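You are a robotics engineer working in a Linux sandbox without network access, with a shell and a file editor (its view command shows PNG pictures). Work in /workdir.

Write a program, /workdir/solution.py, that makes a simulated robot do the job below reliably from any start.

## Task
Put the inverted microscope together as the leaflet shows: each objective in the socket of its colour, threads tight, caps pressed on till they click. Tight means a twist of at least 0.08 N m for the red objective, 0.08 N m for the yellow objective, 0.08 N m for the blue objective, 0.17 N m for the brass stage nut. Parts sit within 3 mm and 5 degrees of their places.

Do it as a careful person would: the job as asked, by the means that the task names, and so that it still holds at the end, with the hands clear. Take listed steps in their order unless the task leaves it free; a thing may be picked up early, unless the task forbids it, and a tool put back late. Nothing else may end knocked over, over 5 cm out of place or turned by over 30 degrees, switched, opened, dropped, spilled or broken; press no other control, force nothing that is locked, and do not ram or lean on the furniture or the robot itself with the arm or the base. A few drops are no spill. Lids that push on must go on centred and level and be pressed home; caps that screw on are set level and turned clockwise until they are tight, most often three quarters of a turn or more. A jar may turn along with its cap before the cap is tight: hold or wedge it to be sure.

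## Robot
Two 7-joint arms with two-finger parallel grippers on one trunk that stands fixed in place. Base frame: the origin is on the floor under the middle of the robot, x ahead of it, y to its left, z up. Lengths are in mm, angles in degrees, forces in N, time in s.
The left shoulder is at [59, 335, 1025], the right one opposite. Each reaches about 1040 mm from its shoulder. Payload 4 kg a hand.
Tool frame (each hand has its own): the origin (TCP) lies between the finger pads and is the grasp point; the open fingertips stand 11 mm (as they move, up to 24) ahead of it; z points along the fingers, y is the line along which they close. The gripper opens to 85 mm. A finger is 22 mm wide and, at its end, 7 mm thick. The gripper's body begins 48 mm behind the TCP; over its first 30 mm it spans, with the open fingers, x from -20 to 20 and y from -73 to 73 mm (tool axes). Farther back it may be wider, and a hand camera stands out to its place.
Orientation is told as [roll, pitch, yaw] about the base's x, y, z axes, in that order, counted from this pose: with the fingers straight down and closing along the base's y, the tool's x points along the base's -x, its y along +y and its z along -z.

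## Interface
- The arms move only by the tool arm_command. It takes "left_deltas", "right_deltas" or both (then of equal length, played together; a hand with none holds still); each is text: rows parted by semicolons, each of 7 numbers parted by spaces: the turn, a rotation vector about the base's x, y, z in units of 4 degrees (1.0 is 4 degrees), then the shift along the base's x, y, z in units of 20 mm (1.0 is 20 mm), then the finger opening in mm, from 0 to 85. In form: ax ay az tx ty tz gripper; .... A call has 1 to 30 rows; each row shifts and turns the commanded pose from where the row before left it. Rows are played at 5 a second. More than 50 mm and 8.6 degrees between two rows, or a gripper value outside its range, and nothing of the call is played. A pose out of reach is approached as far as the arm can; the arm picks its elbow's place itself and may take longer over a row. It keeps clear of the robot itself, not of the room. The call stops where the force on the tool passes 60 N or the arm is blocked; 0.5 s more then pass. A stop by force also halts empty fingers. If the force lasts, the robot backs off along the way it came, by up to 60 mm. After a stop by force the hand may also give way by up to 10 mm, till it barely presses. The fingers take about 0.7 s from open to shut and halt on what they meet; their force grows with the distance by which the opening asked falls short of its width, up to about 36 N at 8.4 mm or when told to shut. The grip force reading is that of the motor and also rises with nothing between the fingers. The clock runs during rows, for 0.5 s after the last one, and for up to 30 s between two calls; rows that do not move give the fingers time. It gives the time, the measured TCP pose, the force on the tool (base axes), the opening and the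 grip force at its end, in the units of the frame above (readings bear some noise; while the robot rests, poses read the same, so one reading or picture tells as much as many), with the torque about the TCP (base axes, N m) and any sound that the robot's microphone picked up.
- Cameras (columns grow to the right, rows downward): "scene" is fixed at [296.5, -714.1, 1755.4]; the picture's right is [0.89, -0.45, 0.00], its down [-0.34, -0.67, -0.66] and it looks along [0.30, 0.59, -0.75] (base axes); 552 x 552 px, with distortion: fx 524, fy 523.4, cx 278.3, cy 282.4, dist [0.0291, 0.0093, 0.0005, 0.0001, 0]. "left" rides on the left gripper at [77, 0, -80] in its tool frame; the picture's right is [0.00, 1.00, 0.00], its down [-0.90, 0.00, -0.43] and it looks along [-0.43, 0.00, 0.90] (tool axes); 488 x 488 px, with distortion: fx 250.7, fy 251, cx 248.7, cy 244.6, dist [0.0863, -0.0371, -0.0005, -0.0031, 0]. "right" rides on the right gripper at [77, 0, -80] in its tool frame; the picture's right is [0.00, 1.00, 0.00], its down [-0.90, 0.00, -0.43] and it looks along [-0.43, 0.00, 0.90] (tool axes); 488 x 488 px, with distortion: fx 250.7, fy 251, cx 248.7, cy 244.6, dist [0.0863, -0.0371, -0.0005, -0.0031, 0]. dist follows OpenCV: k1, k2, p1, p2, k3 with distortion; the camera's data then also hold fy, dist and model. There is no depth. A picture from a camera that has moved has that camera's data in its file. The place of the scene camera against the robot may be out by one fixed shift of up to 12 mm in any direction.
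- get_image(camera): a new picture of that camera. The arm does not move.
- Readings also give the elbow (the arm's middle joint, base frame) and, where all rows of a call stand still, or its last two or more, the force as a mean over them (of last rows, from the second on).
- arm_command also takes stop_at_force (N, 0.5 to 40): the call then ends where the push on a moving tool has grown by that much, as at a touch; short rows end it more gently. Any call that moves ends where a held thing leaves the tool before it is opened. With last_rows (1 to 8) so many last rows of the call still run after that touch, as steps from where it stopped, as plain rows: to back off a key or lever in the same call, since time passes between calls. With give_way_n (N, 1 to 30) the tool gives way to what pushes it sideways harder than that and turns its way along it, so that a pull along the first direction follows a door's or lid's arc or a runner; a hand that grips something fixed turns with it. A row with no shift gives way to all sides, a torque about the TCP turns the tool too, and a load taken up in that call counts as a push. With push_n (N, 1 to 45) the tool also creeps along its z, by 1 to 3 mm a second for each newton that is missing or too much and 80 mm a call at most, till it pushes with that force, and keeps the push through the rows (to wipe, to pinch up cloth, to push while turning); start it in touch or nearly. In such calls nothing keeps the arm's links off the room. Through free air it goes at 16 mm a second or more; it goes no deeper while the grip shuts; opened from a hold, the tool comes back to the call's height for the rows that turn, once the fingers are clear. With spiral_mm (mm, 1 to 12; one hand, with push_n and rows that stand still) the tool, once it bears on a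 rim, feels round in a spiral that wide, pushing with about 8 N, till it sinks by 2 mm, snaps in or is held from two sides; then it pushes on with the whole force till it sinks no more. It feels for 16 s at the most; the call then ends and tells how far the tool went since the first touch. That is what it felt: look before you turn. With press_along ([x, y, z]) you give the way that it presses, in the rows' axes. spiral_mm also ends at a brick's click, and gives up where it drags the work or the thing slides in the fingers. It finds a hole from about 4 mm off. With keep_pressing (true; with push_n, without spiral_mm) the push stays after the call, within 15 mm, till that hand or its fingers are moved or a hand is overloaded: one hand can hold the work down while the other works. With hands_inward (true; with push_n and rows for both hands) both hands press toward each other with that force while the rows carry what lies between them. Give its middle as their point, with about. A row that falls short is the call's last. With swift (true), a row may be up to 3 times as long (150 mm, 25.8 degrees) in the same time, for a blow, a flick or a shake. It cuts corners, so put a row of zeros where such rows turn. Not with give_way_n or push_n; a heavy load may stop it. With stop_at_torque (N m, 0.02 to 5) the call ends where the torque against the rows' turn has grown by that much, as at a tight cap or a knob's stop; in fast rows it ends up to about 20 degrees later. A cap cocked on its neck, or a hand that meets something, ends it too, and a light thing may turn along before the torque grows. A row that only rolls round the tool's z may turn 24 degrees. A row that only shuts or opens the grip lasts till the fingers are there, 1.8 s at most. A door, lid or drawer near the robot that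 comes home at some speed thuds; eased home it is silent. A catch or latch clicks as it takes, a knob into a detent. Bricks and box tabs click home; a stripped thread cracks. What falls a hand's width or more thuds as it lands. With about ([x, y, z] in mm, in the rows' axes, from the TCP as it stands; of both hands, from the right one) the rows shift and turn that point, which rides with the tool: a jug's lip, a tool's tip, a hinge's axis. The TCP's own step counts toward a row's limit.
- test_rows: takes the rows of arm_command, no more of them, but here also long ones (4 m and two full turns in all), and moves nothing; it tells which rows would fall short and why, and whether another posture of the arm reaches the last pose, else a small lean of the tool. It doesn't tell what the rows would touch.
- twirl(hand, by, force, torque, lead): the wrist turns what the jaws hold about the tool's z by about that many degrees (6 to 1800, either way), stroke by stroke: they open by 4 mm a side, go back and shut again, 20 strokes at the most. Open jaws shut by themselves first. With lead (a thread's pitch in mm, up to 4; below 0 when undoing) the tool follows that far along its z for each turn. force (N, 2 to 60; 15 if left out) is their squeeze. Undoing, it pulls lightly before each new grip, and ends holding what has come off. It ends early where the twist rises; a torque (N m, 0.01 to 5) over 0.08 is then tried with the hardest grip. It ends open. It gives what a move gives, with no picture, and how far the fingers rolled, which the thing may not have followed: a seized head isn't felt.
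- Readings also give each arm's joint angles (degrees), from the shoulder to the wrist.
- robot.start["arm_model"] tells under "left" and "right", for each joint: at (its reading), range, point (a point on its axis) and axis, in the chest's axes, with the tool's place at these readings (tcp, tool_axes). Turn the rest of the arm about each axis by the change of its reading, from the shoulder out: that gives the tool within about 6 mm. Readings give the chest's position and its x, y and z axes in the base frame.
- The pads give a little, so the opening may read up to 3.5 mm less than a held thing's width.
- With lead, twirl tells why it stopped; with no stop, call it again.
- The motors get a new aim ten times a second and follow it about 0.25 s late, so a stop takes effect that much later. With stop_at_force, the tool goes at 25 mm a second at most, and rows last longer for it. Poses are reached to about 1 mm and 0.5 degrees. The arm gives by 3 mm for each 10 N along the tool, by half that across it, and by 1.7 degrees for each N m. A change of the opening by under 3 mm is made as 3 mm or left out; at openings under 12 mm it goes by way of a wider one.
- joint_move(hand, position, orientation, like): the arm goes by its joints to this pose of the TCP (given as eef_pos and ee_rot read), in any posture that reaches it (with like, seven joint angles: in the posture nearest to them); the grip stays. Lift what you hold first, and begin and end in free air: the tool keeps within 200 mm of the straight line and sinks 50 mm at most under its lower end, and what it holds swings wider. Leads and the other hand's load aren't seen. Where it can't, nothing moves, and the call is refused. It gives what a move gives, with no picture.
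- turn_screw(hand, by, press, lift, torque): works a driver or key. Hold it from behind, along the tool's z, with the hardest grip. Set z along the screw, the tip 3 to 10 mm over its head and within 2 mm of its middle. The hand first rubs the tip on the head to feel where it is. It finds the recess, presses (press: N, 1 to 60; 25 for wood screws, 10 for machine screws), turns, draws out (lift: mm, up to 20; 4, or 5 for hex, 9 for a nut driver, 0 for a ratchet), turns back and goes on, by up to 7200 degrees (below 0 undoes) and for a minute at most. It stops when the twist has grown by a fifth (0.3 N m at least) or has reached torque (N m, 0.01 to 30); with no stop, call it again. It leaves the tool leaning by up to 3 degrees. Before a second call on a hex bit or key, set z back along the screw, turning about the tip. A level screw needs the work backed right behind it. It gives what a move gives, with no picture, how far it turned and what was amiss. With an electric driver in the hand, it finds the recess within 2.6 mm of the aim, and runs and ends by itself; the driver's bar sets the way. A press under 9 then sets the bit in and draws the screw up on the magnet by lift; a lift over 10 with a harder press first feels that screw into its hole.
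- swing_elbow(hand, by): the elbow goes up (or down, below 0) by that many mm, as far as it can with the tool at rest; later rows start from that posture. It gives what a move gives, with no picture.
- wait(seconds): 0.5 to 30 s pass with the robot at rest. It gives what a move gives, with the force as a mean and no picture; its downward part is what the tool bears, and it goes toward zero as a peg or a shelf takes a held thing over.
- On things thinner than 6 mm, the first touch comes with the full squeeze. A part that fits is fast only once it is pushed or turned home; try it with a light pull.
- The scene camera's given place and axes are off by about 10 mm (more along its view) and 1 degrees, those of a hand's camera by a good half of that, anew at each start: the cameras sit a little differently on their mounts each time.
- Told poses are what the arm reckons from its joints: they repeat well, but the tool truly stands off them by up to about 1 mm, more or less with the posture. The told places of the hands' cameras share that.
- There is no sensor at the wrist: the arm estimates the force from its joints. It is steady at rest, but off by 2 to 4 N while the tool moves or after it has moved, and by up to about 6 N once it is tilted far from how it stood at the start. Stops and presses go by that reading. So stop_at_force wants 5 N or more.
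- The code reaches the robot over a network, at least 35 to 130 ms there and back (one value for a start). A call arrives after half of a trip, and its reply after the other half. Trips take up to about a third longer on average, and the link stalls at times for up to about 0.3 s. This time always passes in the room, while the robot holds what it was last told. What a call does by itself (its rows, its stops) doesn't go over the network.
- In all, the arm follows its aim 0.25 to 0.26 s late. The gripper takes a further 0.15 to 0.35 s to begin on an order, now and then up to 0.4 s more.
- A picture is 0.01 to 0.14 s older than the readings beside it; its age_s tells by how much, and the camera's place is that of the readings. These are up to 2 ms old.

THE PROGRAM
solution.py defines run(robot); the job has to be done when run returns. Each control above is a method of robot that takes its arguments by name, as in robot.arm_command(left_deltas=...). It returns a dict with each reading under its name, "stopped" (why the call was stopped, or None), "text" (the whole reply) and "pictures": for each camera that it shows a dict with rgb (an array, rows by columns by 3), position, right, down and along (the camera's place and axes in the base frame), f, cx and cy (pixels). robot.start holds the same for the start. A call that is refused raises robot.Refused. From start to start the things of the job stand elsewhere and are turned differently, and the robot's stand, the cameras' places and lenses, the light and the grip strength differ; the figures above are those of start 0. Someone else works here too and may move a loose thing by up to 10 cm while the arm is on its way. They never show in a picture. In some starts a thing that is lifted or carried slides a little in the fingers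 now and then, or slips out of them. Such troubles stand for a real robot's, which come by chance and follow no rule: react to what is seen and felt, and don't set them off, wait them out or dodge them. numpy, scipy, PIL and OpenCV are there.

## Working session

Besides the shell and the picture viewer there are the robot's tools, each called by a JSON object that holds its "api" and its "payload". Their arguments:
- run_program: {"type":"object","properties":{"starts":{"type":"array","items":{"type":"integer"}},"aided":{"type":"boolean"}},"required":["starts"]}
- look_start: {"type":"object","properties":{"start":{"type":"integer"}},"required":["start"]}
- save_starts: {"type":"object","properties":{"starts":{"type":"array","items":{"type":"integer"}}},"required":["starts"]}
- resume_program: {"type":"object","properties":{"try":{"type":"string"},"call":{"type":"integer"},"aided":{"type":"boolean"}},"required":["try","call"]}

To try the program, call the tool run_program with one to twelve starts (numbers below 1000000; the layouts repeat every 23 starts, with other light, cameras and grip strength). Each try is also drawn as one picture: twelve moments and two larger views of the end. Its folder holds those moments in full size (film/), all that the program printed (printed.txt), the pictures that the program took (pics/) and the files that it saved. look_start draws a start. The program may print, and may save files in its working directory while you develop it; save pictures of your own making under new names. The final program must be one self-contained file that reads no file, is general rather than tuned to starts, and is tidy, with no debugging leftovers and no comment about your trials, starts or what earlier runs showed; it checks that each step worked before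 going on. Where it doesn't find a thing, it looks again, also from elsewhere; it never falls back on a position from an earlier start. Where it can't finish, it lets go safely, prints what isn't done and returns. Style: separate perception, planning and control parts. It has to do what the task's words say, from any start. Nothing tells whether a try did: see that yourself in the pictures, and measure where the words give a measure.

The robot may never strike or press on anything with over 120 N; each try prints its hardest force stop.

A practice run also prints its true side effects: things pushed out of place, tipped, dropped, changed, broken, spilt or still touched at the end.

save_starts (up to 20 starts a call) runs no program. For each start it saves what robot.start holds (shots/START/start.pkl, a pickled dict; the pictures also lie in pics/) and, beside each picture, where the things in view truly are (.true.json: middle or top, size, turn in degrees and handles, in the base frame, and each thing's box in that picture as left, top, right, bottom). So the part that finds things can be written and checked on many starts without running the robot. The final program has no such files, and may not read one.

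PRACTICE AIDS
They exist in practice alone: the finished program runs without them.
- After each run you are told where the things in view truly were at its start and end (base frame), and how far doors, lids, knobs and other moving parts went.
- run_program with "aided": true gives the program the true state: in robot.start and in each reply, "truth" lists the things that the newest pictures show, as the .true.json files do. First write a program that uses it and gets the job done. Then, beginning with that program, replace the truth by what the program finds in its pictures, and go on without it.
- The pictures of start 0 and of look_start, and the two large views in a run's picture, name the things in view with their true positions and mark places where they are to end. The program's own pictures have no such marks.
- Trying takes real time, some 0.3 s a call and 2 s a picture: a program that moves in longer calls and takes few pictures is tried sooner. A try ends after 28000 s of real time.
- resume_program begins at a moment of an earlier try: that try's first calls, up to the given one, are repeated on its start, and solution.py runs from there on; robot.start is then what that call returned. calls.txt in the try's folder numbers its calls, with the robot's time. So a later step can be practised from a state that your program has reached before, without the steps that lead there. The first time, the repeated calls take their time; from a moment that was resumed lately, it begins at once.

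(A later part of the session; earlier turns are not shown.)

```bash
cd /workdir; cat src/0_head.py src/1_models.py
```

```text
"""Assemble the inverted microscope in the order of its leaflet.

The file has five parts: the models of the kit and of the hand, perception (edge models fitted to
pictures), planning (reach, clearance, grasps and routes), control (arm moves and contact skills)
and the job, which takes the steps one by one and checks each.

Lengths are in mm and angles in degrees. Poses are 4 x 4 matrices in the robot's base frame.
"""
import itertools
from contextlib import suppress
from dataclasses import dataclass, field, replace
from functools import cached_property, lru_cache

import cv2
import numpy as np
from scipy.optimize import least_squares
from scipy.spatial import ConvexHull
from scipy.spatial.transform import Rotation

# ======================================================================================
# Geometry
# ======================================================================================

X, Y, Z = np.eye(3)
inv = np.linalg.inv
norm = np.linalg.norm

LIGHT, RED, YELLOW, GREEN, BLUE = 1, 2, 3, 4, 5    # paints and picture channels; negated: a lack of it
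DARK, SHADE = -LIGHT, 6                            # SHADE stands for light or dark


def shift(*offset):
    pose = np.eye(4)
    pose[:3, 3] = np.ravel(offset)
    return pose


def turn(vector):
    """The pose turned by a rotation vector."""
    pose = np.eye(4)
    pose[:3, :3] = cv2.Rodrigues(np.radians(np.asarray(vector, float)))[0]
    return pose


def twist(six):
    return shift(six[:3]) @ turn(six[3:])


def apply(pose, points):
    return np.asarray(points, float) @ pose[:3, :3].T + pose[:3, 3]


def about(frame, motion):
    """A motion given in the axes of a frame, as a motion in the outer axes."""
    return frame @ motion @ inv(frame)


def unit(vector):
    return vector / np.sqrt(np.square(vector) @ np.ones(np.shape(vector)[-1]) + 1e-18)[..., None]


def angle(a, b):
    return np.degrees(np.arccos(np.clip(unit(a) @ unit(b), -1, 1)))


def tilt(pose):
    return angle(pose[:3, 2], Z)


def bearing(vector):
    return np.degrees(np.arctan2(vector[1], vector[0]))


def difference(a, b):
    """The shift and the rotation vector that lead from pose a to pose b."""
    return b[:3, 3] - a[:3, 3], Rotation.from_matrix(b[:3, :3] @ a[:3, :3].T).as_rotvec(degrees=True)


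def between(a, b, shares):
    offset, rotation = difference(a, b)
    return [shift(offset * s) @ about(shift(a[:3, 3]), turn(rotation * s)) @ a for s in shares]


def tip_onto(a, b):
    """The shortest turn that takes direction a to direction b."""
    return turn(unit(np.cross(a, b)) * angle(a, b))


@dataclass
class Solid:
    """A box, or a cylinder along z, around the origin of its pose."""
    pose: np.ndarray
    half: np.ndarray
    round: bool = False
    paint: int = LIGHT

    def at(self, pose):
        return Solid(pose @ self.pose, self.half, self.round, self.paint)

    def distance(self, points):
        local = np.abs(self.pose[:3, :3].T @ points.T - (self.pose[:3, 3] @ self.pose[:3, :3])[:, None])
        if self.round:
            local[1], local[0] = np.sqrt(local[0] ** 2 + local[1] ** 2), 0
        over = local - self.half[:, None]
        return np.sqrt((np.maximum(over, 0) ** 2).sum(0)) + np.minimum(over.max(0), 0)

    def normals(self, points):
        return unit(np.stack([self.distance(points + e) - self.distance(points - e) for e in 0.1 * np.eye(3)], 1))

    def surface(self, spacing):
        axes = [np.linspace(-1, 1, int(2 * h / spacing) + 2) for h in self.half]
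        grid = np.stack(np.meshgrid(*axes), -1).reshape(-1, 3)
        grid = grid[np.abs(grid).max(1) == 1]
        if self.round:
            grid[:, :2] = unit(grid[:, :2]) * np.abs(grid[:, :2]).max(1, keepdims=True)
        return apply(self.pose, grid * self.half)


def box(x, y, z, paint=LIGHT):
    spans = np.array([x, y, z], float)
    return Solid(shift(spans.mean(1)), np.abs(spans[:, 1] - spans[:, 0]) / 2, False, paint)


def cylinder(radius, low, high, x=0, y=0, paint=LIGHT):
    return Solid(shift(x, y, (low + high) / 2), np.array([radius, radius, (high - low) / 2]), True, paint)


def gap(points, berths, solids, enough=30):
    """The least distance from points to solids, less the points' berths; at most `enough`."""
    least, berths = enough, np.broadcast_to(berths, len(points))
    for solid in solids:
        near = norm(points - solid.pose[:3, 3], axis=1) - berths < norm(solid.half) + least
        if near.any():
            least = min(least, (solid.distance(points[near]) - berths[near]).min())
    return least


# ======================================================================================
# Models
# ======================================================================================

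SIGHTS = unit(box(*[(-1, 1)] * 3).surface(0.26))   # directions all round
FAR, ANY, NEAR = 1, 0, -1                          # the side of a face on which its edge shows


@dataclass
class Edges:
    """Sample points on outlines: where, along what, which way is out, and how they show."""
    point: np.ndarray
    along: np.ndarray
    out: np.ndarray
    channel: np.ndarray
    side: np.ndarray

    def at(self, pose):
        axes = pose[:3, :3].T
        return Edges(apply(pose, self.point), self.along @ axes, self.out @ axes, self.channel, self.side)

    def __getitem__(self, chosen):
        return Edges(*(column[chosen] for column in vars(self).values()))

    def __len__(self):
        return len(self.point)


def join(*edges):
    return Edges(*(np.concatenate(columns) for columns in zip(*(vars(e).values() for e in edges))))


def circle(radius, z, channel, side=ANY, x=0, y=0, count=32):
    angles = np.arange(count) * 2 * np.pi / count
    out = np.stack([np.cos(angles), np.sin(angles), np.zeros(count)], 1)
    return Edges(out * radius + [x, y, z], np.cross(Z, out), out, np.full(count, channel), np.full(count, side))


def line(a, b, out, channel, side=ANY, count=10):
    a, b, each = np.array(a, float), np.array(b, float), np.ones((count, 1))
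    points = a + (b - a) * np.linspace(0.1, 0.9, count)[:, None]
    return Edges(points, each * unit(b - a), each * out, np.full(count, channel), np.full(count, side))


def rectangle(x, half_x, half_y, z, channel, side=ANY):
    corners = [np.array([x + i * half_x, j * half_y, z]) for i, j in ((1, -1), (1, 1), (-1, 1), (-1, -1))]
    return join(*(line(corners[i], corners[(i + 1) % 4], out, channel, side)
                  for i, out in enumerate((X, Y, -X, -Y))))


@dataclass
class Grip:
    """Where the pads take a part: between two heights, on a vertical line at x."""
    width: float
    low: float
    high: float
    x: float = 0
    headings: tuple = (0,)
    lean: int = 65           # how far the tool may lean from the part's axis
    squeeze: float = 12      # how much less than its width the jaws are asked for
    give: float = 0          # how much narrower that makes it
    through: bool = False    # whether one finger goes through a hole in it

    @property
    def shut(self):
        """The opening that is asked for to hold it."""
        return max(self.width - self.squeeze, 0)

    @property
    def wide(self):
        """The opening on the way to the part."""
        return self.width + 16

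    @property
    def loose(self):
        """The opening that lets it go."""
        return self.width + 9

    def fits(self, opening):
        return self.width - self.give - 5 < opening < self.width + 4


@dataclass(eq=False)
class Kind:
    """The shape and looks of a part. Its origin is under its middle, z is the way it lifts off."""
    name: str
    solids: list
    edges: Edges
    grips: list = ()         # the best first
    walls: tuple = ()        # (cylinder, channel) pairs whose side outlines show
    marks: tuple = ()        # edges of hollows, which tell which way up it lies
    patches: tuple = ()      # solids within which its skin has another paint
    opaque: bool = False     # whether its own solids are taken to hide some of its edges
    symmetry: int = 0        # how many headings look alike; 0 for a round part
    entry: float = 0         # how far above its seat it first meets its partner
    level: float = 0         # the height of its foot above the bench where it is kept
    sag: float = 0           # how far the play of its socket lets it lean toward -x
    stand: tuple = ()        # the solids of what it is kept on
    lift: float = 24         # how far it has to rise straight from where it is kept
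    fastening: str = "set"   # "set", "screw" or "click"
    travel: float = 0        # how far it sinks while it is fastened
    rim: float = 0           # the opening at which the fingertips bear on its top

    @cached_property
    def height(self):
        return self.hull[:, 2].max()

    @cached_property
    def radius(self):
        return norm(self.hull[:, :2], axis=1).max()

    @cached_property
    def middle(self):
        """Its centre of gravity, roughly."""
        return np.average([s.pose[:3, 3] for s in self.solids], 0, [s.half.prod() for s in self.solids])

    @cached_property
    def hull(self):
        """Points all over its solids, their corners included."""
        return np.vstack([solid.surface(max(solid.half) / 4) for solid in self.solids])

    @cached_property
    def skin(self):
        """Points scattered over its outside, their paints, and how well each shows from each of the SIGHTS."""
        sizes, pieces = np.array([np.sqrt(s.half @ np.roll(s.half, 1)) for s in self.solids]), []
        for solid, share in zip(self.solids, sizes / sizes.sum()):
            points = np.random.default_rng(0).choice(solid.surface(1.5), int(360 * share))
            above = points + solid.normals(points)
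            points = points[np.min([other.distance(above) for other in self.solids], 0) > 0]
            paints = np.full(len(points), solid.paint)
            for patch in self.patches:
                paints[patch.distance(points) < 0] = patch.paint
            rays = (points[:, None, None] + SIGHTS[:, None] * np.arange(3, 70, 5)[:, None]).reshape(-1, 3)
            room = np.min([other.distance(rays) for other in self.solids], 0).reshape(len(points), len(SIGHTS), -1)
            pieces.append((points, paints, np.clip(solid.normals(points) @ SIGHTS.T + 0.1, 0, 0.5) * (room.min(2) > -1)))
        return [np.concatenate(column) for column in zip(*pieces)]

    @cached_property
    def soles(self):
        """For each side that it can rest on, the way from its middle to the ground."""
        faces = np.unique(ConvexHull(self.hull - self.middle).equations.round(4), axis=0)
        feet = -faces[:, 3:] * faces[:, :3]
        feet = feet[(feet @ faces[:, :3].T + faces[:, 3]).max(1) < 0.05]
        if not self.symmetry:
            feet = [np.array([s * norm(foot[:2]), 0, foot[2]]) for foot in feet for s in (1, -1)]
        return [foot for i, foot in enumerate(feet) if all(angle(foot, other) > 8 for other in feet[:i])]

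    @property
    def footings(self):
        """The soles from which it is taken to its place: its foot, if it can stand on that."""
        return [sole for sole in self.soles if angle(sole, -Z) < 1] or self.soles

    def resting(self, sole):
        """Its pose on such a side, with its middle over the origin."""
        return shift(0, 0, norm(sole)) @ tip_onto(sole + 1e-6 * X, -Z) @ shift(-self.middle)


BENCH = 900                  # nominal height of the bench top
AXIS = 33                    # the optical axis lies this far behind the turret's middle
SOCKETS = {RED: (0, 33), YELLOW: (33, 0), BLUE: (0, -33), DARK: (-33, 0)}
RACK = box((-100, 100), (-22, 22), (-6.5, 4))    # around the middle of the four feet that stand in it
TUBES = [shift(-46.3, y, 71.3) @ turn(-40 * Y) for y in (31, -31)]

BASE = Kind(
    "microscope base",
    [box((-140, 160), (-85, 85), (0, 58)), box((-137, -79), (-48, 48), (58, 96)),
     box((-123, -93), (-25, 25), (96, 105)), box((112, 156), (-28, 28), (58, 113.5)),
     *(cylinder(r, -y, y, paint=DARK).at(shift(-60, 0, 35) @ turn(90 * X)) for r, y in ((22, 100), (12, 113))),
     box((95, 127), (-114, 114), (0, 35)),
     cylinder(50, 58, 70.5, paint=DARK), *(cylinder(14, 70, 76, *at, paint) for paint, at in SOCKETS.items()),
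     *(cylinder(r, 58, top, AXIS, y) for y in (70, -70) for r, top in ((9, 128), (3, 146.5)))],
    join(*(circle(r, 76, sign * colour, ANY, *SOCKETS[colour])
           for colour in (RED, YELLOW, BLUE) for r, sign in ((13.8, 1), (7.85, -1))),
         circle(49.4, 70.5, DARK, FAR, count=48),
         rectangle(134, 12.1, 16.1, 113.5, DARK), rectangle(134, 22.2, 28.2, 113.5, LIGHT, FAR)),
    symmetry=1)


def objective(name, colour, height):
    return Kind(
        name, [cylinder(7.5, 0, 4, paint=YELLOW), cylinder(12, 4, 14, paint=SHADE),
               cylinder(11.5, 14, height - 6, paint=colour), cylinder(7, height - 6, height, paint=SHADE)],
        join(circle(3.2, height, DARK), circle(11.5, height - 5.7, -colour, NEAR), circle(11.55, 14.1, colour, NEAR)),
        [Grip(23, height - 17, height - 4)], walls=((cylinder(11.5, 14, height - 10), colour),),
        entry=4, level=6.5, fastening="screw", travel=3)


def tube_foot(tube):
    """The far end of the ellipse in which an eyepiece tube leaves the top of the head."""
    rim, axis = circle(14.5, 0, DARK).at(tube), tube[:3, 2]
    rim = rim[rim.out[:, 0] > 0.3]
    rim.point -= np.outer(rim.point[:, 2] - 43.4, axis / axis[2])
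    rim.along -= np.outer(rim.along[:, 2], axis / axis[2])
    rim.out = np.cross(unit(rim.along), Z)
    return rim


OBJECTIVES = {RED: objective("red objective", RED, 32.8),
              YELLOW: objective("yellow objective", YELLOW, 41.8),
              BLUE: objective("blue objective", BLUE, 48.8)}
STOPPER = Kind("black socket stopper", [cylinder(7.5, 0, 4, paint=DARK), cylinder(11.4, 4, 19, paint=DARK)],
               join(circle(11.3, 19, DARK, FAR), circle(11.2, 4.7, DARK, NEAR)), [Grip(22.5, 7.5, 19)],
               walls=((cylinder(11.3, 5, 19), DARK),), entry=4, level=6.5, fastening="click", travel=1.3)
PLATE = Kind(
    "stage plate",
    [box((-55, 55), (-92, 92), (0, 7)), *(box((s * 45.8, s * 55), (-44.2, 44.2), (7, 21.5), DARK) for s in (1, -1))],
    join(circle(19.85, 7, DARK), *(circle(3.5, 7, DARK, y=y, count=12) for y in (70, -70)),
         *(line((-55, s * 92, 7), (55, s * 92, 7), s * Y, LIGHT, FAR, 16) for s in (1, -1)),
         *(line((s * 55, t * 52, 7), (s * 55, t * 92, 7), s * X, LIGHT, FAR) for s in (1, -1) for t in (1, -1)),
         *(line((s * 45.8, -44, z), (s * 45.8, 44, z), -s * X, DARK, side)
           for s in (1, -1) for z, side in ((21.5, FAR), (7, NEAR)))),
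    [Grip(38.8, -6, 21.5, -35.6, (90, -90), 15, through=True), Grip(9.9, 8.2, 21.5, -50.3, (90, -90))],
    marks=tuple(circle(r, z, SHADE, y=y, count=int(r) + 8)
                for z in (0, 7) for r, y in ((19.85, 0), (3.5, 70), (3.5, -70))),
    symmetry=2, entry=18.5,
    level=14.2, stand=(box((-50, 50), (-68, 68), (-14, -10), BLUE),
                       *(box((-50, 50), (s * 39, s * 51), (-10, 0), BLUE) for s in (1, -1))))
NUT = Kind("brass stage nut", [cylinder(8, 0, 4, paint=YELLOW), cylinder(12.5, 4, 16, paint=YELLOW)],
           join(circle(12.35, 16, YELLOW), circle(3, 16, -YELLOW, count=16)), [Grip(24.5, 4, 16)],
           marks=(circle(3, 0, DARK), circle(3, 16, DARK)), entry=11.5, fastening="screw", travel=6)
RING = Kind("blue dish ring", [cylinder(19.5, 0, 4.7, paint=BLUE), cylinder(26, 4.7, 15.4, paint=BLUE)],
            join(circle(26, 15.4, BLUE, FAR, count=48), circle(26, 4.7, BLUE, NEAR), circle(11.56, 11.5, -BLUE)),
            [Grip(52, 6.5, 15.4)], marks=(circle(18.6, 15.4, SHADE), circle(11.6, 0, -BLUE)),
            patches=(cylinder(11.6, -1, 17, paint=SHADE),), entry=4.7)
DISH = Kind("pink culture dish", [cylinder(18, 0, 13)],
            join(circle(18.1, 13, LIGHT, FAR), circle(18, 0, LIGHT, NEAR), circle(15.5, 7, RED, FAR)),
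            [Grip(36, 5.2, 13, squeeze=4.5)], marks=(circle(16, 13, SHADE),),
            patches=(cylinder(12, 7, 14, paint=RED),), entry=4)
HEAD = Kind(
    "binocular head",
    [box((-28, 28), (-48, 48), (0, 43.4)), cylinder(14.4, 43, 60.7, 11.2, paint=DARK),
     *(cylinder(15, -45, 0, paint=DARK).at(tube) for tube in TUBES)],
    join(*(line((27.9, s * 16, 43.4), (27.9, s * 47, 43.4), X, LIGHT, FAR) for s in (1, -1)),
         *(line((-5, s * 47.7, 43.4), (27, s * 47.7, 43.4), s * Y, LIGHT, FAR) for s in (1, -1)),
         line((-27.9, -14, 43.4), (-27.9, 14, 43.4), -X, LIGHT, FAR),
         circle(14.4, 43.4, DARK, NEAR, 11.2), *(tube_foot(tube) for tube in TUBES),
         *(circle(12.1, 0, DARK, count=20).at(tube) for tube in TUBES)),
    [Grip(56, 28, 86, 0, (90, -90), 10), Grip(28.8, 45.5, 60.7, 11.2, (90, -90, 60, -60, 120, -120), 35)],
    marks=(rectangle(0, 15.3, 25.3, 0, DARK),), symmetry=1, entry=8, lift=50)
EYEPIECE = Kind("eyepiece", [cylinder(11.5, 0, 22), cylinder(15.5, 22, 46), cylinder(12.5, 46, 51.7)],
                join(circle(8.7, 51.7, BLUE), circle(8.7, 51.7, DARK, count=16)), [Grip(30.5, 28, 46)],
                marks=(circle(8.7, 51.7, BLUE),), entry=22)
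CAP = Kind("red cap", [cylinder(15.1, 0, 13.6, paint=RED)],
           join(circle(15.1, 13.6, RED, FAR), circle(15.1, 0.5, RED, NEAR)), [Grip(30, 2, 13.6)],
           marks=(circle(12.2, 0, DARK),), entry=8.3, fastening="click", travel=1.2)
EYECUP = Kind("grey eyecup", [cylinder(17.5, 0, 14.7)],
              join(circle(17.66, 14.55, LIGHT), circle(13.1, 12.7, DARK)), [Grip(35, 2, 14.7, squeeze=10, give=9)],
              marks=(circle(13.1, 0, DARK, FAR), circle(13.1, 13.4, DARK), circle(15.1, 14.7, DARK)),
              patches=(cylinder(13, -1, 16, paint=SHADE),), entry=6, fastening="click", travel=1.2, rim=22)
PILLAR = Kind(
    "lamp pillar",
    [box((-12, 12), (-16, 16), (0, 50), DARK), box((-15, 15), (-20, 20), (50, 179)),
     box((-75, 0), (-19, 19), (157, 179)), cylinder(28, 162, 179, -101)],
    join(circle(28.3, 179, LIGHT, FAR, -101, count=48)[7:42], circle(17.15, 179, DARK, ANY, -101),
         line((15.3, -20, 178.7), (15.3, 20, 178.7), X, LIGHT, FAR, 14),
         *(line((a, s * y, 178.6), (b, s * y, 178.6), s * Y, LIGHT, FAR)
           for s in (1, -1) for a, b, y in ((-75, -15, 19.2), (-15, 13, 20.1)))),
    [Grip(38, 158, 179, -34, lean=70)], marks=tuple(circle(17.15, z, DARK, x=-101) for z in (162, 179)),
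    symmetry=1, entry=50,
    level=4, sag=0.5, stand=(box((-29, 29), (-33, 33), (0, 50)), box((-110, 44), (-44, 44), (-4, 0))), lift=62)
CONDENSER = Kind("condenser", [cylinder(17, 0, 36), cylinder(25, 36, 52), cylinder(20, 52, 56)],
                 join(circle(11.6, 52.1, BLUE), circle(24.9, 51.8, LIGHT, FAR)), [Grip(49.5, 38, 52)],
                 patches=(cylinder(11.6, 52, 57, paint=BLUE),), entry=36)
FILTER = Kind("green filter", [cylinder(16, 0, 13, paint=GREEN)], circle(15.9, 13, GREEN), [Grip(32, 5, 13)], entry=4)
LAMP = Kind("lamp house", [cylinder(25, 0, 45.3)],
            join(circle(25, 45.3, LIGHT, FAR, count=48), circle(25, 41.4, LIGHT, NEAR, count=48),
                 circle(25, 0.5, LIGHT, NEAR)),
            [Grip(50, 22, 45)], entry=13, fastening="click", travel=1.2)

UNSEEN = box((-200, 200), (-550, 550), (0, 180))
BENCH_TOP = box((-200, 600), (-1500, 1500), (-100, -10))     # in the frame of the microscope's base
EASEL = box((0, 300), (-380, 380), (0, 420)).at(turn(28 * Y))    # the leaflet, from the middle of its lower edge
EASEL_AT = shift(140, 300, 0)                                # as near to the base as it may stand


@dataclass(eq=False)
class Thing:
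    """A part of the kit: where it is, and where it belongs on its parent."""
    kind: Kind
    parent: "Thing" = None
    seat: np.ndarray = None
    pose: np.ndarray = None
    home: np.ndarray = None                      # where it was last found standing as it is kept
    trail: np.ndarray = None                     # the point at which it was lost
    done: bool = False
    views: list = field(default_factory=list)    # pictures of it in its final place

    @property
    def solids(self):
        return [] if self.pose is None else [s.at(self.pose) for s in self.kind.solids]

    @property
    def place(self):
        """Its pose in the finished microscope."""
        return (self.parent.pose if self.parent.done else self.parent.place) @ self.seat

    def within(self, height):
        """Whether it stands squarely in its place, or at most that high over it."""
        if self.pose is None:
            return False
        local = inv(self.place) @ self.pose
        return norm(local[:2, 3]) < 3.5 and -3.5 < local[2, 3] < height and tilt(local) < 8

    @property
    def engaged(self):
        return self.within(self.kind.entry + 2)

    @property
    def up(self):
        """The way in which it lifts off."""
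        return self.pose[:3, 2] if self.engaged else Z

    def lose(self):
        if self.pose is not None:
            self.trail, self.pose = self.pose[:3, 3], None


def leaflet():
    """The base, and the parts in the order in which they go on."""
    base = Thing(BASE, done=True)
    turret = [Thing(STOPPER, base, shift(*SOCKETS[DARK], 72.5))]
    turret += [Thing(kind, base, shift(*SOCKETS[colour], 72.5)) for colour, kind in OBJECTIVES.items()]
    plate = Thing(PLATE, base, shift(AXIS, 0, 128))
    nuts = [Thing(NUT, base, shift(AXIS, y, 135.7)) for y in (-70, 70)]
    ring = Thing(RING, plate, shift(0, 0, 3.1))
    dish = Thing(DISH, ring, shift(0, 0, 12))
    head = Thing(HEAD, base, shift(-108, 0, 96))
    eyepieces = [Thing(EYEPIECE, head, tube @ shift(0, 0, -22)) for tube in TUBES]
    caps = [Thing(CAP, head, shift(11.2, 0, 52.4))] + [Thing(EYECUP, e, shift(0, 0, 46)) for e in eyepieces]
    pillar = Thing(PILLAR, base, shift(134, 0, 64))
    condenser = Thing(CONDENSER, pillar, shift(-101, 0, 143))
    top = [Thing(FILTER, condenser, shift(0, 0, 52)), Thing(LAMP, condenser, shift(0, 0, 52))]
    return base, [*turret, plate, *nuts, ring, dish, head, *eyepieces, *caps, pillar, condenser, *top]


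SHOULDERS = {"left": np.array([59, 335, 1025.]), "right": np.array([59, -335, 1025.])}
UPPER_ARM, FOREARM, HAND = 420.8, 314.4, 309.5
CAMERA = shift(77, 0, -80) @ turn(-25.4 * Y) @ turn(90 * Z)    # in the tool's frame
PALM = box((-20, 20), (-42, 42), (-90, -48))
OPEN = 85
PAD = 11                                                       # half a finger's width


def fingertip(opening):
    """How far the fingertips stand ahead of the TCP."""
    return 11 + 57.15 * (np.sqrt(1 - (opening / 114.3 - 0.096) ** 2) - 0.763)


def finger_solids(opening):
    """Both fingers with their links, in the tool's frame, each with the berth it is given."""
    tip, y = fingertip(opening), opening / 2
    knuckle, pivot = np.array([0, y + 22, tip - 44]), np.array([0, 64, -88])
    link = shift(knuckle) @ tip_onto(Z, pivot - knuckle)
    finger = [(box((-PAD, PAD), (y, y + 7), (tip - 44, tip)), 0),
              (box((-8, 8), (y + 7, y + 13.5), (tip - 40, tip - 7)), 1),
              (box((-8, 8), (y + 7, y + 26), (tip - 50, tip - 38)), 2),
              (box((-14, 14), (y + 1, y + 15), (tip - 70, tip - 46)), 1),
              (box((-10, 10), (-6, 6), (0, norm(pivot - knuckle))).at(link), 3)]
    return finger + [(solid.at(turn(180 * Z)), berth) for solid, berth in finger]


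@lru_cache(maxsize=None)
def hand_points(opening):
    """Points on the hand's skin in the tool's frame, and the berth that each is given."""
    body = [PALM, cylinder(40, -150, -90), cylinder(48, -350, -150),
            box((-22, 22), (-14, 14), (-35, 4)).at(CAMERA), box((40, 85), (-48, 48), (-205, -145))]
    skins = [(solid.surface(6), berth) for solid, berth in finger_solids(opening)]
    skins += [(solid.surface(20), 10) for solid in body]
    return np.vstack([p for p, _ in skins]), np.concatenate([np.full(len(p), b) for p, b in skins])
```

```bash
cd /workdir; cat src/2_perception.py
```

```text
# ======================================================================================
# Perception
# ======================================================================================

FLAT = (9, 9, 0.01, 0.01, 0.01, 9)        # how loosely a fit holds a thing that stands on a known level
SEEN = 0.55                               # share of its outline that a thing has to show
GLIMPSED = 0.33                           # and one that is expected at just that place
LIKELY = 0.38                             # the merit that a fallen part's pose has to reach
SURE = 0.58                               # and the one at which the search for it ends


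class View:
    """One picture. `mount` corrects the camera's told pose and is shared by all its pictures."""

    def __init__(self, picture, mount, tool=None, opening=OPEN):
        self.mount, self.tool = mount, tool
        self.told = shift(picture["position"])
        axes = np.stack([picture["right"], picture["down"], picture["along"]], 1)
        self.told[:3, :3] = Rotation.from_matrix(axes).as_matrix()
        self.focal = np.array([picture["f"], picture.get("fy", picture["f"])])
        self.centre = np.array([picture["cx"], picture["cy"]])
        self.distortion = picture.get("dist", np.zeros(5))
        self.rgb = picture["rgb"]
        self.free = np.zeros(self.rgb.shape[:2], np.uint8)
        self.free[4:-4, 4:-4] = 1
        if tool is not None:
            self.free[self.covered([PALM.at(tool), *(solid.at(tool) for solid, _ in finger_solids(opening))])] = 0

    @property
    def pose(self):
        return self.told @ twist(self.mount)

    def project(self, points):
        """Pixels of points; those far outside the field of view land far outside the picture."""
        local = apply(inv(self.pose), points)
        x, y = (local[:, :2] / np.maximum(local[:, 2:], 1e-3)).T
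        k1, k2, p1, p2, k3 = self.distortion
        r2 = x * x + y * y
        gain = 1 + r2 * (k1 + r2 * (k2 + r2 * k3))
        bent = np.stack([x * gain + 2 * p1 * x * y + p2 * (r2 + 2 * x * x),
                         y * gain + 2 * p2 * x * y + p1 * (r2 + 2 * y * y)], 1)
        return np.where(r2[:, None] < 2.6, bent * self.focal + self.centre, -9999)

    def cells(self, points):
        """The rows and columns of points, drawn in to the picture's border."""
        return tuple(np.clip(np.round(self.project(points)[:, ::-1]), 0, np.array(self.free.shape) - 1).astype(int).T)

    def shows(self, points):
        return self.free[self.cells(points)] > 0

    def covered(self, solids):
        """The pixels that solids take up, with a narrow margin."""
        mask = np.zeros_like(self.free)
        for solid in solids:
            corners = self.project(solid.surface(solid.half.max() / 3))
            corners = corners[np.abs(corners).max(1) < 2000]
            if len(corners):
                cv2.fillConvexPoly(mask, cv2.convexHull(corners.astype(np.int32)), 1)
        return cv2.dilate(mask, np.ones((5, 5), np.uint8)) > 0

    @lru_cache(maxsize=12)
    def channels(self):
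        r, g, b = cv2.split(cv2.GaussianBlur(self.rgb.astype(np.float32), (0, 0), 0.7))
        light = 255 * ((r + g + b + 15) / 780) ** 0.75
        return {LIGHT: light, SHADE: light, RED: np.maximum(r - g - 2 * np.maximum(g - b, 0), 0),
                YELLOW: np.maximum(np.minimum(r, g) - b, 0), GREEN: np.maximum(g - np.maximum(r, b), 0),
                BLUE: np.maximum(b - r, -10)}

    def sample(self, channel, pixels):
        return np.sign(channel) * cv2.remap(self.channels()[abs(channel)], pixels.astype(np.float32), None,
                                            cv2.INTER_CUBIC, borderMode=cv2.BORDER_REPLICATE)


def wall_outline(wall, channel, eye):
    """The two lines along which a cylinder is seen to end."""
    x, y, z = apply(inv(wall.pose), eye)
    (radius, half), count = wall.half[1:], 6 * (np.hypot(x, y) > 0.47 * z)
    angles = np.arctan2(y, x) + np.repeat([1, -1], count) * np.arccos(radius / max(np.hypot(x, y), radius))
    out = np.outer(np.cos(angles), X) + np.outer(np.sin(angles), Y)
    points = radius * out + np.outer(np.tile(np.linspace(-0.8, 0.8, count), 2), half * Z)
    return Edges(points, 0 * out + Z, out, np.full(2 * count, channel), np.full(2 * count, ANY)).at(wall.pose)


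def visible_edges(kind, pose, view, screens=()):
    """The edges of a thing that a picture can show, given solids that may be in the way."""
    eye = view.pose[:3, 3]
    edges = join(kind.edges.at(pose), *(wall_outline(w.at(pose), channel, eye) for w, channel in kind.walls))
    sight = unit(edges.point - eye)
    away = (sight * edges.out).sum(1)
    shown = view.shows(edges.point) & np.choose(edges.side + 1, [away < -0.2, True, away > 0.02])
    middle = apply(pose, kind.middle)
    ray = middle + np.outer(np.arange(0, 201, 25), unit(eye - middle))
    screens = [solid for solid in screens if solid.distance(ray).min() < kind.radius + kind.height]
    screens += [solid.at(pose) for solid in kind.solids if kind.opaque]
    if screens:
        steps = np.r_[2:30:3, 30:200:8]
        probes = (edges.point[:, None] - sight[:, None] * steps[:, None]).reshape(-1, 3)
        for solid in screens:
            shown &= solid.distance(probes).reshape(len(edges), -1).min(1) > -0.3
    return edges[shown]


def match_edges(edges, view, span):
    """Search across each edge. Gives the pixels found, the search directions and the contrasts."""
    pixels = view.project(edges.point)
    across = unit((view.project(edges.point + 0.1 * edges.along) - pixels)[:, ::-1] * [1, -1])
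    across *= np.sign(((view.project(edges.point + 0.1 * edges.out) - pixels) * across).sum(1))[:, None]
    steps = np.arange(-span - 1, span + 1.01, 0.5)
    profile = np.zeros((len(edges), len(steps)))
    for channel in np.unique(edges.channel):
        own = edges.channel == channel
        profile[own] = view.sample(channel, pixels[own, None] + across[own, None] * steps[:, None])
    fall = profile[:, :-2] - profile[:, 2:]
    fall[edges.channel == SHADE] = np.abs(fall[edges.channel == SHADE])
    before, here, after, steps = fall[:, :-2], fall[:, 1:-1], fall[:, 2:], steps[2:-2]
    peaks = np.where((here >= before) & (here > after), np.maximum(here, 0), 0)
    best = np.arange(len(edges)), (peaks * np.exp(-0.5 * (steps / span) ** 2)).argmax(1)
    fine = 0.25 * (before - after)[best] / np.minimum((before - 2 * here + after)[best], -1e-6)
    return pixels + across * (steps[best[1]] + np.clip(fine, -0.5, 0.5))[:, None], across, peaks[best]


def fit(kind, pose, views, slack, spans=(5, 3, 2, 2), screens=(), frame=None, mount_slack=()):
    """Move a pose until the model's edges lie on those of the pictures.

    `slack` tells how far each of its six freedoms may go, in the axes of `frame` (its own if left
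    out). With `mount_slack`, the mount that the views share is fitted along with it.
    """
    frame = pose if frame is None else frame
    stiffness = 1 / np.array([*slack, *mount_slack]) ** 2
    first_mount = views[0].mount.copy()

    def adopt(values):
        if mount_slack:
            views[0].mount[:] = first_mount + values[6:]
        return about(frame, twist(values[:6])) @ pose

    def misses(values, matches):
        moved = adopt(values)
        return np.concatenate([((view.project(apply(moved, points)) - found) * across).sum(1)
                               for view, points, found, across, _ in matches])

    state = np.zeros(len(stiffness))
    for span in spans:
        now, matches = adopt(state), []
        for view in views:
            edges = visible_edges(kind, now, view, screens)
            matches.append((view, apply(inv(now), edges.point), *match_edges(edges, view, span)))
        trust = np.clip((np.concatenate([m[-1] for m in matches]) - 2) / 8, 0, 1)
        miss = misses(state, matches)
        slope = np.stack([misses(state + 0.01 * e, matches) - miss for e in np.eye(len(state))], 1) / 0.01
        step = np.zeros(len(state))
        for scale in np.geomspace(span, max(0.7, span / 4), 8):
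            weight = trust / (1 + ((miss + slope @ step) / scale) ** 2) ** 2
            step = -np.linalg.solve(slope.T @ (slope * weight[:, None]) + np.diag(stiffness),
                                    slope.T @ (weight * miss) + stiffness * state)
        state += step
    return adopt(state)


def evidence(kind, pose, views, screens, span):
    """From 0 to 1, how clearly each edge shows that the pictures can show; and the channels of these edges."""
    shares, channels = [], []
    for view in views:
        edges = visible_edges(kind, pose, view, screens)
        pixels = np.clip(np.round(1.6 * view.focal[0] / norm(view.pose[:3, 3] - pose[:3, 3])) / 2, 1, span)
        shares.append(np.clip((match_edges(edges, view, pixels)[2] - 1.5) / 5, 0, 1))
        channels.append(abs(edges.channel))
    return np.concatenate(shares), np.concatenate(channels)


def support(kind, pose, views, screens=(), span=2):
    """The share of a thing's outline that the pictures bear out; NaN if they cannot show it."""
    shares, channels = evidence(kind, pose, views, screens, span)
    if len(shares) < 12:
        return np.nan
    by_channel = [shares[channels == c].mean() for c in np.unique(channels) if (channels == c).sum() > 8]
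    return (shares.mean() + min([shares.mean(), *by_channel])) / 2


class Chart:
    """The contrast of several pictures, laid out on level planes over a patch of the bench."""

    def __init__(self, views, frame, half, cell=1.5):
        self.views, self.frame, self.cell = views, frame, cell
        self.grid = np.stack(np.meshgrid(*(np.arange(-h, h, cell) for h in half)), -1)
        self.shape = self.grid.shape[:2]
        self.planes = {}

    def points(self, z):
        return apply(self.frame, np.c_[self.grid.reshape(-1, 2), np.full(np.prod(self.shape), z)])

    def plane(self, z, channel, side):
        """How a channel falls along x and y at a height, as far as edges on that side could cause it."""
        if (z, channel, side) not in self.planes:
            points, total, count = self.points(z), np.zeros((*self.shape, 2)), np.zeros(self.shape)
            for view in self.views:
                shown = view.shows(points).reshape(self.shape)
                level = view.sample(channel, view.project(points).reshape(*self.shape, 2))
                fall = -np.stack(np.gradient(cv2.GaussianBlur(level, (0, 0), 0.7))[::-1], -1)
                sight = self.grid - apply(inv(self.frame), view.pose[:3, 3])[:2]
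                counted = shown & (side * (sight * fall).sum(2) >= 0)
                total += fall * (counted / (norm(fall, axis=2) + 6))[..., None]
                count += shown
            self.planes[z, channel, side] = (total / (count[..., None] + 0.3)).astype(np.float32)
        return self.planes[z, channel, side]

    def votes(self, edges):
        """For each cell, how well the edges would match if their origin stood over it."""
        cells = np.round(edges.point[:, :2] / self.cell).astype(int)
        half = np.abs(cells).max()
        keys = np.c_[np.round(edges.point[:, 2]), edges.channel, edges.side].astype(int)
        votes = np.zeros(self.shape, np.float32)
        for key in np.unique(keys, axis=0):
            own = (keys == key).all(1)
            for axis in (0, 1) if own.sum() >= 12 else ():
                kernel = np.zeros((2 * half + 1,) * 2, np.float32)
                np.add.at(kernel, (cells[own, 1] + half, cells[own, 0] + half), edges.out[own, axis])
                votes += cv2.filter2D(self.plane(*key)[..., axis], -1, kernel, borderType=cv2.BORDER_CONSTANT)
        return votes

    def find(self, kind, screens=(), count=6):
        """Likely poses of a part that stands as it is kept, as (support, pose), best first.

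        `screens` are the solids of other things: it is neither inside nor seen through them.
        """
        headings = np.arange(0, 360 / kind.symmetry, 4) if kind.symmetry else [0]
        stances = [shift(0, 0, kind.level) @ turn(heading * Z) @ turn(-kind.sag * Y) for heading in headings]
        votes = np.array([self.votes(kind.edges.at(stance)) for stance in stances])
        best, middles, found = votes.max(0), self.points(kind.level + kind.height / 2), []
        for solid in screens:
            best[solid.distance(middles).reshape(self.shape) < 6] = -np.inf
        for _ in range(count):
            row, column = np.unravel_index(best.argmax(), self.shape)
            best[norm(self.grid - self.grid[row, column], axis=2) < 15] = -np.inf
            pose = self.frame @ shift(*self.grid[row, column], 0) @ stances[votes[:, row, column].argmax()]
            pose = fit(kind, pose, self.views, FLAT, (4, 2, 2))
            found.append((np.nan_to_num(support(kind, pose, self.views, screens)), pose))
        return sorted(found, key=lambda f: -f[0])


@lru_cache(maxsize=None)
def all_round(kind):
    """A part with the outlines of all its solids, as it may show them after a fall."""
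    edges = []
    for solid in kind.solids:
        x, y, z = solid.half
        if solid.round:
            own = [circle(x, end, SHADE) for end in (z, -z)]
        else:
            own = [rectangle(0, x, y, end, SHADE) for end in (z, -z)]
            own += [line((i, j, -z), (i, j, z), unit(np.array([i, j, 0])), SHADE) for i in (x, -x) for j in (y, -y)]
        edges.append(join(*own).at(solid.pose))
    return replace(kind, edges=join(*edges), walls=[(solid, SHADE) for solid in kind.solids if solid.round],
                   opaque=True)


def unspun(kind, pose):
    """A round part's pose turned about its own axis until its y axis is level."""
    return pose if kind.symmetry else pose @ turn(bearing(pose[2]) * Z)


def settled(kind, pose):
    """A pose tipped onto the side that the part all but rests on; None if it must be propped up."""
    pose = unspun(kind, pose)
    sole = min(kind.soles, key=lambda sole: angle(sole, -pose[2, :3]))
    if angle(sole, -pose[2, :3]) > 7:
        return None
    middle = apply(pose, kind.middle)
    above = min((middle[2] - norm(sole) - BENCH - level for level in (0, kind.level * (tilt(pose) < 9))), key=abs)
    return shift(0, 0, -above * (abs(above) < 2.2)) @ about(shift(middle), tip_onto(pose[:3, :3] @ sole, -Z)) @ pose


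class Search:
    """Looks for a part in any pose, by laying its painted skin over the blotches of several pictures."""

    def __init__(self, kind, views, known):
        self.kind, self.views, self.known = kind, views, known
        self.random = np.random.default_rng(0)
        self.paints, self.paint_of = np.unique(kind.skin[1], return_inverse=True)
        self.girth = np.median(np.ptp(kind.hull, axis=0))
        self.likeness = [np.stack([self.looks_like(view, paint) for paint in self.paints]) for view in views]

    def scale(self, view):
        """Pixels for each mm on the bench."""
        return view.focal[0] / (view.pose[2, 3] - BENCH)

    def showing(self, pose):
        """The pictures that have some of the part in them; one at least."""
        return [view for view in self.views if view.shows(apply(pose, self.kind.skin[0][::20])).any()] or self.views[:1]

    def looks_like(self, view, paint):
        """From 1 to -1, whether each pixel has a paint; neither where it is hidden or a known thing explains it."""
        if paint == SHADE:
            return 0.5 * view.free
        light = view.channels()[LIGHT]
        hues = {hue: np.clip(7.5 * view.channels()[hue] / light - 2.4, -1, 1) for hue in (RED, YELLOW, GREEN, BLUE)}
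        if paint in hues:
            likeness = hues[paint]
        else:
            patch = np.ones((int(1.6 * self.girth * self.scale(view)),) * 2, np.uint8)
            ground = cv2.morphologyEx(cv2.GaussianBlur(light, (0, 0), 3), cv2.MORPH_OPEN, patch)
            ground = np.maximum(ground, np.quantile(light[view.free > 0], 0.35))
            likeness = np.clip(10 * np.log(light / ground) - 3, -1, 1) * int(paint)
            likeness = np.minimum(likeness, -np.max([*hues.values()], 0) if paint == LIGHT else 0.5)
        explained = view.covered([solid for solid in self.known if solid.paint == paint])
        return np.minimum(likeness, ~explained) * view.free

    def seeds(self, points, near, count):
        """Those of some points, rather near a given one, at which the pictures agree on the part's main paint."""
        main, total, shown = np.bincount(self.paint_of, np.clip(self.kind.skin[1] % SHADE, 0.1, 2) ** 2).argmax(), -1, 1
        thickness = max(np.median(solid.half) for solid in self.kind.solids)
        for view, likeness in zip(self.views, self.likeness):
            cells = view.cells(points)
            total = total + cv2.GaussianBlur(likeness[main], (0, 0), thickness * self.scale(view) / 2)[cells] * view.free[cells]
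            shown = shown + view.free[cells]
        total = total / shown - norm((points - near)[:, :2], axis=1) / 700
        for _ in range(count):
            seed = points[total.argmax()]
            total[norm(points[:, :2] - seed[:2], axis=1) < self.girth] = -np.inf
            yield seed

    def overlap(self, middles, turns):
        """For each of many poses, how well the skin that faces the cameras lies on its paints."""
        points, _, showing = self.kind.skin
        points = ((points - self.kind.middle) @ turns.inv().as_matrix() + middles[:, None]).reshape(-1, 3)
        paints, agreed, weights = np.tile(self.paint_of, len(middles)), 0, 0.05
        for view, likeness in zip(self.views, self.likeness):
            if view.shows(middles).any():
                cells = view.cells(points)
                facing = showing.T[(turns.inv().apply(view.pose[:3, 3] - middles) @ SIGHTS.T).argmax(1)].ravel()
                agreed = agreed + facing * likeness[(paints, *cells)]
                weights = weights + facing * (0.3 + 0.7 * view.free[cells])
        agreed, weights, heights = (np.broadcast_to(a, len(points)).reshape(len(middles), -1)
                                    for a in (agreed, weights, points[:, 2]))
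        return agreed.sum(1) / weights.sum(1) - np.maximum(BENCH - 2 - heights.min(1), 0) / 30

    def climb(self, middles, turns, count, freedoms):
        """The poses that overlap best of many, each then bettered by ever smaller random steps."""
        kept = np.argsort(-self.overlap(middles, turns))[:count]
        for step in np.geomspace(0.2, 0.02, 10):
            kept = np.repeat(kept, 16)
            steps = self.random.normal(0, step, (len(kept), 6)) * np.outer(np.arange(len(kept)) % 16 > 0, freedoms)
            middles = middles[kept] + steps[:, :3] * self.girth / 3
            turns = Rotation.from_rotvec(steps[:, 3:]) * turns[kept]
            kept = np.arange(count) * 16 + self.overlap(middles, turns).reshape(count, 16).argmax(1)
        return [shift(middles[i]) @ turn(turns[i].as_rotvec(degrees=True)) @ shift(-self.kind.middle) for i in kept]

    def guesses(self, seed):
        """Likely poses near a seed: turned any way, on each of the part's soles, and so on the bench itself."""
        middles = seed + self.random.normal(0, self.random.uniform(0, self.girth / 3, (1500, 1)), (1500, 3))
        yield from self.climb(middles, Rotation.random(len(middles), self.random), 8, np.ones(6))
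        for sole in self.kind.soles:
            turns = (Rotation.from_rotvec(self.random.uniform(0, 2 * np.pi, (400, 1)) * Z)
                     * Rotation.from_matrix(self.kind.resting(sole)[:3, :3]))
            yield from self.climb(middles[:400], turns, 1, np.ones(6))
            yield from self.climb(middles[:400] * (X + Y) + (BENCH + norm(sole)) * Z, turns, 3, (1, 1, 0, 0, 0, 1))

    def merit(self, pose):
        """How well paints, outlines and marks bear out a pose, less something if it floats or is inside a thing."""
        kind, model, hull = self.kind, all_round(self.kind), apply(pose, self.kind.hull)
        overlap = self.overlap(apply(pose, [kind.middle]), Rotation.from_matrix([pose[:3, :3]]))[0]
        views = self.showing(pose)
        outline = evidence(model, pose, views, self.known, 1.5)[0]
        marks = sum((evidence(replace(model, edges=mark, walls=()), pose, views, self.known, 1.5)[0] - 0.5).sum()
                    / len(mark) / np.sqrt(len(kind.marks)) for mark in kind.marks) / len(views)
        height = hull[:, 2].min() - BENCH
        amiss = (max(-height - 1, 0) + max(gap(hull, 0, self.known, height) - 4, 0)
                 - gap(apply(pose, [kind.middle]), -4, self.known, 0))
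        return 0.35 * overlap + 0.65 * outline.sum() / (len(outline) + 20) + 0.25 * marks - min(amiss / 30, 0.3)

    def refined(self, pose):
        """A guess fitted to the outlines, freely and as it would rest, as (merit, pose) pairs."""
        model, middle, views = all_round(self.kind), shift(self.kind.middle), self.showing(pose)
        free = fit(model, pose, views, (3, 3, 3, 9, 9, 9), (6, 4, 2, 2), frame=pose @ middle)
        for guess in (pose, free):
            guess = settled(self.kind, guess)
            if guess is not None:
                guess = fit(model, guess, views, FLAT, (4, 2, 2), frame=shift((guess @ middle)[:3, 3]))
                yield self.merit(guess), guess
        yield self.merit(free) - 0.05, free

    def best(self, seed, *hunches):
        """The likeliest of the poses near a seed and some expected ones, as (merit, pose).

        A part on its side shows little of its ends, so in doubt it is taken to lie the way round that is expected.
        """
        def rank(merit, pose):
            return merit + sum(0.02 * pose[:2, 2] @ hunch[:2, 2] for hunch in hunches)

        rated = [pair for pose in (*hunches, *self.guesses(seed)) for pair in self.refined(pose)]
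        pose = max(rated, key=lambda pair: pair[0])[1]
        rated += self.refined(pose @ about(shift(self.kind.middle), turn(180 * Y)))
        merit, pose = max(rated, key=lambda pair: rank(*pair))
        return merit, unspun(self.kind, pose)


def spot_base(view, middle, half):
    """The pose of the microscope's base as one picture has it, or None. The turret's rings give it away."""
    chart = Chart([view], shift(*middle, BENCH), half, 2.5)
    headings = np.arange(-90, 90, 6)
    rings = BASE.edges[BASE.edges.channel > LIGHT]
    votes = np.array([np.min([chart.votes(rings[rings.channel == colour].at(turn(heading * Z)))
                              for colour in OBJECTIVES], 0) for heading in headings])
    heading, row, column = np.unravel_index(votes.argmax(), votes.shape)
    pose = chart.frame @ shift(*chart.grid[row, column], 0) @ turn(headings[heading] * Z)
    turret = pose @ shift(0, 0, 76)
    pose = fit(replace(BASE, edges=rings), pose, [view], (9, 9, 3, 0.1, 0.1, 9), (4, 3, 2), frame=turret)
    pose = fit(BASE, pose, [view], (9, 9, 3, 0.5, 0.5, 9), (5, 3, 2, 2), frame=turret)
    return pose if support(BASE, pose, [view]) > SEEN else None


def spot_easel(views, base):
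    """The pose of the leaflet's easel, found by its bright lower edge; as near as it may stand if that is unclear."""
    chart = Chart(views, base @ EASEL_AT @ shift(100, 0, 0), (220, 200), 2.5)
    edge, headings, row = line(-200 * Y, 200 * Y, -X, LIGHT, count=100), np.arange(-30, 31), chart.shape[0] // 2
    votes = np.array([chart.votes(edge.at(turn(heading * Z)))[row] for heading in headings])
    heading, column = np.unravel_index(votes.argmax(), votes.shape)
    note("easel", votes.max(), chart.grid[row, column], headings[heading])
    if votes.max() < 0.3 * len(edge):
        return base @ EASEL_AT
    return chart.frame @ shift(*chart.grid[row, column], 0) @ turn(headings[heading] * Z)


def fit_mount(views, sightings):
    """Set the mount of a hand's camera so that its sightings of the base agree. Gives the base's pose."""
    marks, mount = BASE.edges.point[::8], views[0].mount
    seen = [view.project(apply(pose, marks)) for view, pose in zip(views, sightings)]

    def misses(values):
        mount[:] = values[:6]
        points = apply(shift(*values[6:8], BENCH) @ turn(values[8] * Z), marks)
        return np.concatenate([np.clip(view.project(points) - pixels, -99, 99).ravel()
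                               for view, pixels in zip(views, seen)] + [mount / 5])

    start = np.r_[mount, sightings[0][:2, 3], bearing(sightings[0][:, 0])]
    values = least_squares(misses, start, loss="soft_l1").x
    mount[:] = values[:6]
    pose = shift(*values[6:8], BENCH) @ turn(values[8] * Z)
    return fit(BASE, pose, views, (9, 9, 0.1, 0.01, 0.01, 9), (3, 2, 2), mount_slack=(9, 9, 9, 2, 2, 2))


def squeezed(kind, grip, grasp):
    """A part as it looks between the pads: before any background, and oval if it is soft."""
    across = grasp[:3, 1]
    squeeze = np.eye(4)
    squeeze[:3, :3] -= np.outer(across, across) * grip.give / grip.width
    edges = kind.edges.at(squeeze)
    return replace(kind, edges=replace(edges, channel=np.where(abs(edges.channel) == LIGHT, SHADE, edges.channel)))


def along_pads(motion):
    """What remains of a motion in the tool's frame when the pads keep a part centred and square."""
    offset, rotation = difference(np.eye(4), motion)
    return shift(offset * [1, 0, 1]) @ turn(rotation * Y)


def track_in_hand(kind, held, before, after):
    """A part's pose in the hand in a later picture, given its pose there in an earlier one.

    A slide is believed only where it explains the picture clearly better than no slide does.
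    """
    slack, pads = (0.5, 1, 1.5, 0.3, 3, 0.3), shift(0, 0, 10)

    def refit(view, start):
        return inv(view.tool) @ fit(kind, view.tool @ start, [view], slack, (3, 2, 2), frame=view.tool @ pads)

    def share(pose):
        return np.nan_to_num(support(kind, after.tool @ pose, [after], span=1))

    then = refit(before, held)
    now = max((refit(after, shift(x, 0, z) @ then) for x in (0, -2, 2) for z in (0, -2, 2, 4, 7)),
              key=lambda pose: share(pose) - 0.04 * norm((pose - then)[:3, 3] * [2, 1, 1]))
    slide = along_pads(now @ inv(then))
    note("in hand", share(then), share(now), *difference(held, slide @ held))
    return slide @ held if share(now) > max(SEEN, share(then) + 0.25) else held
```

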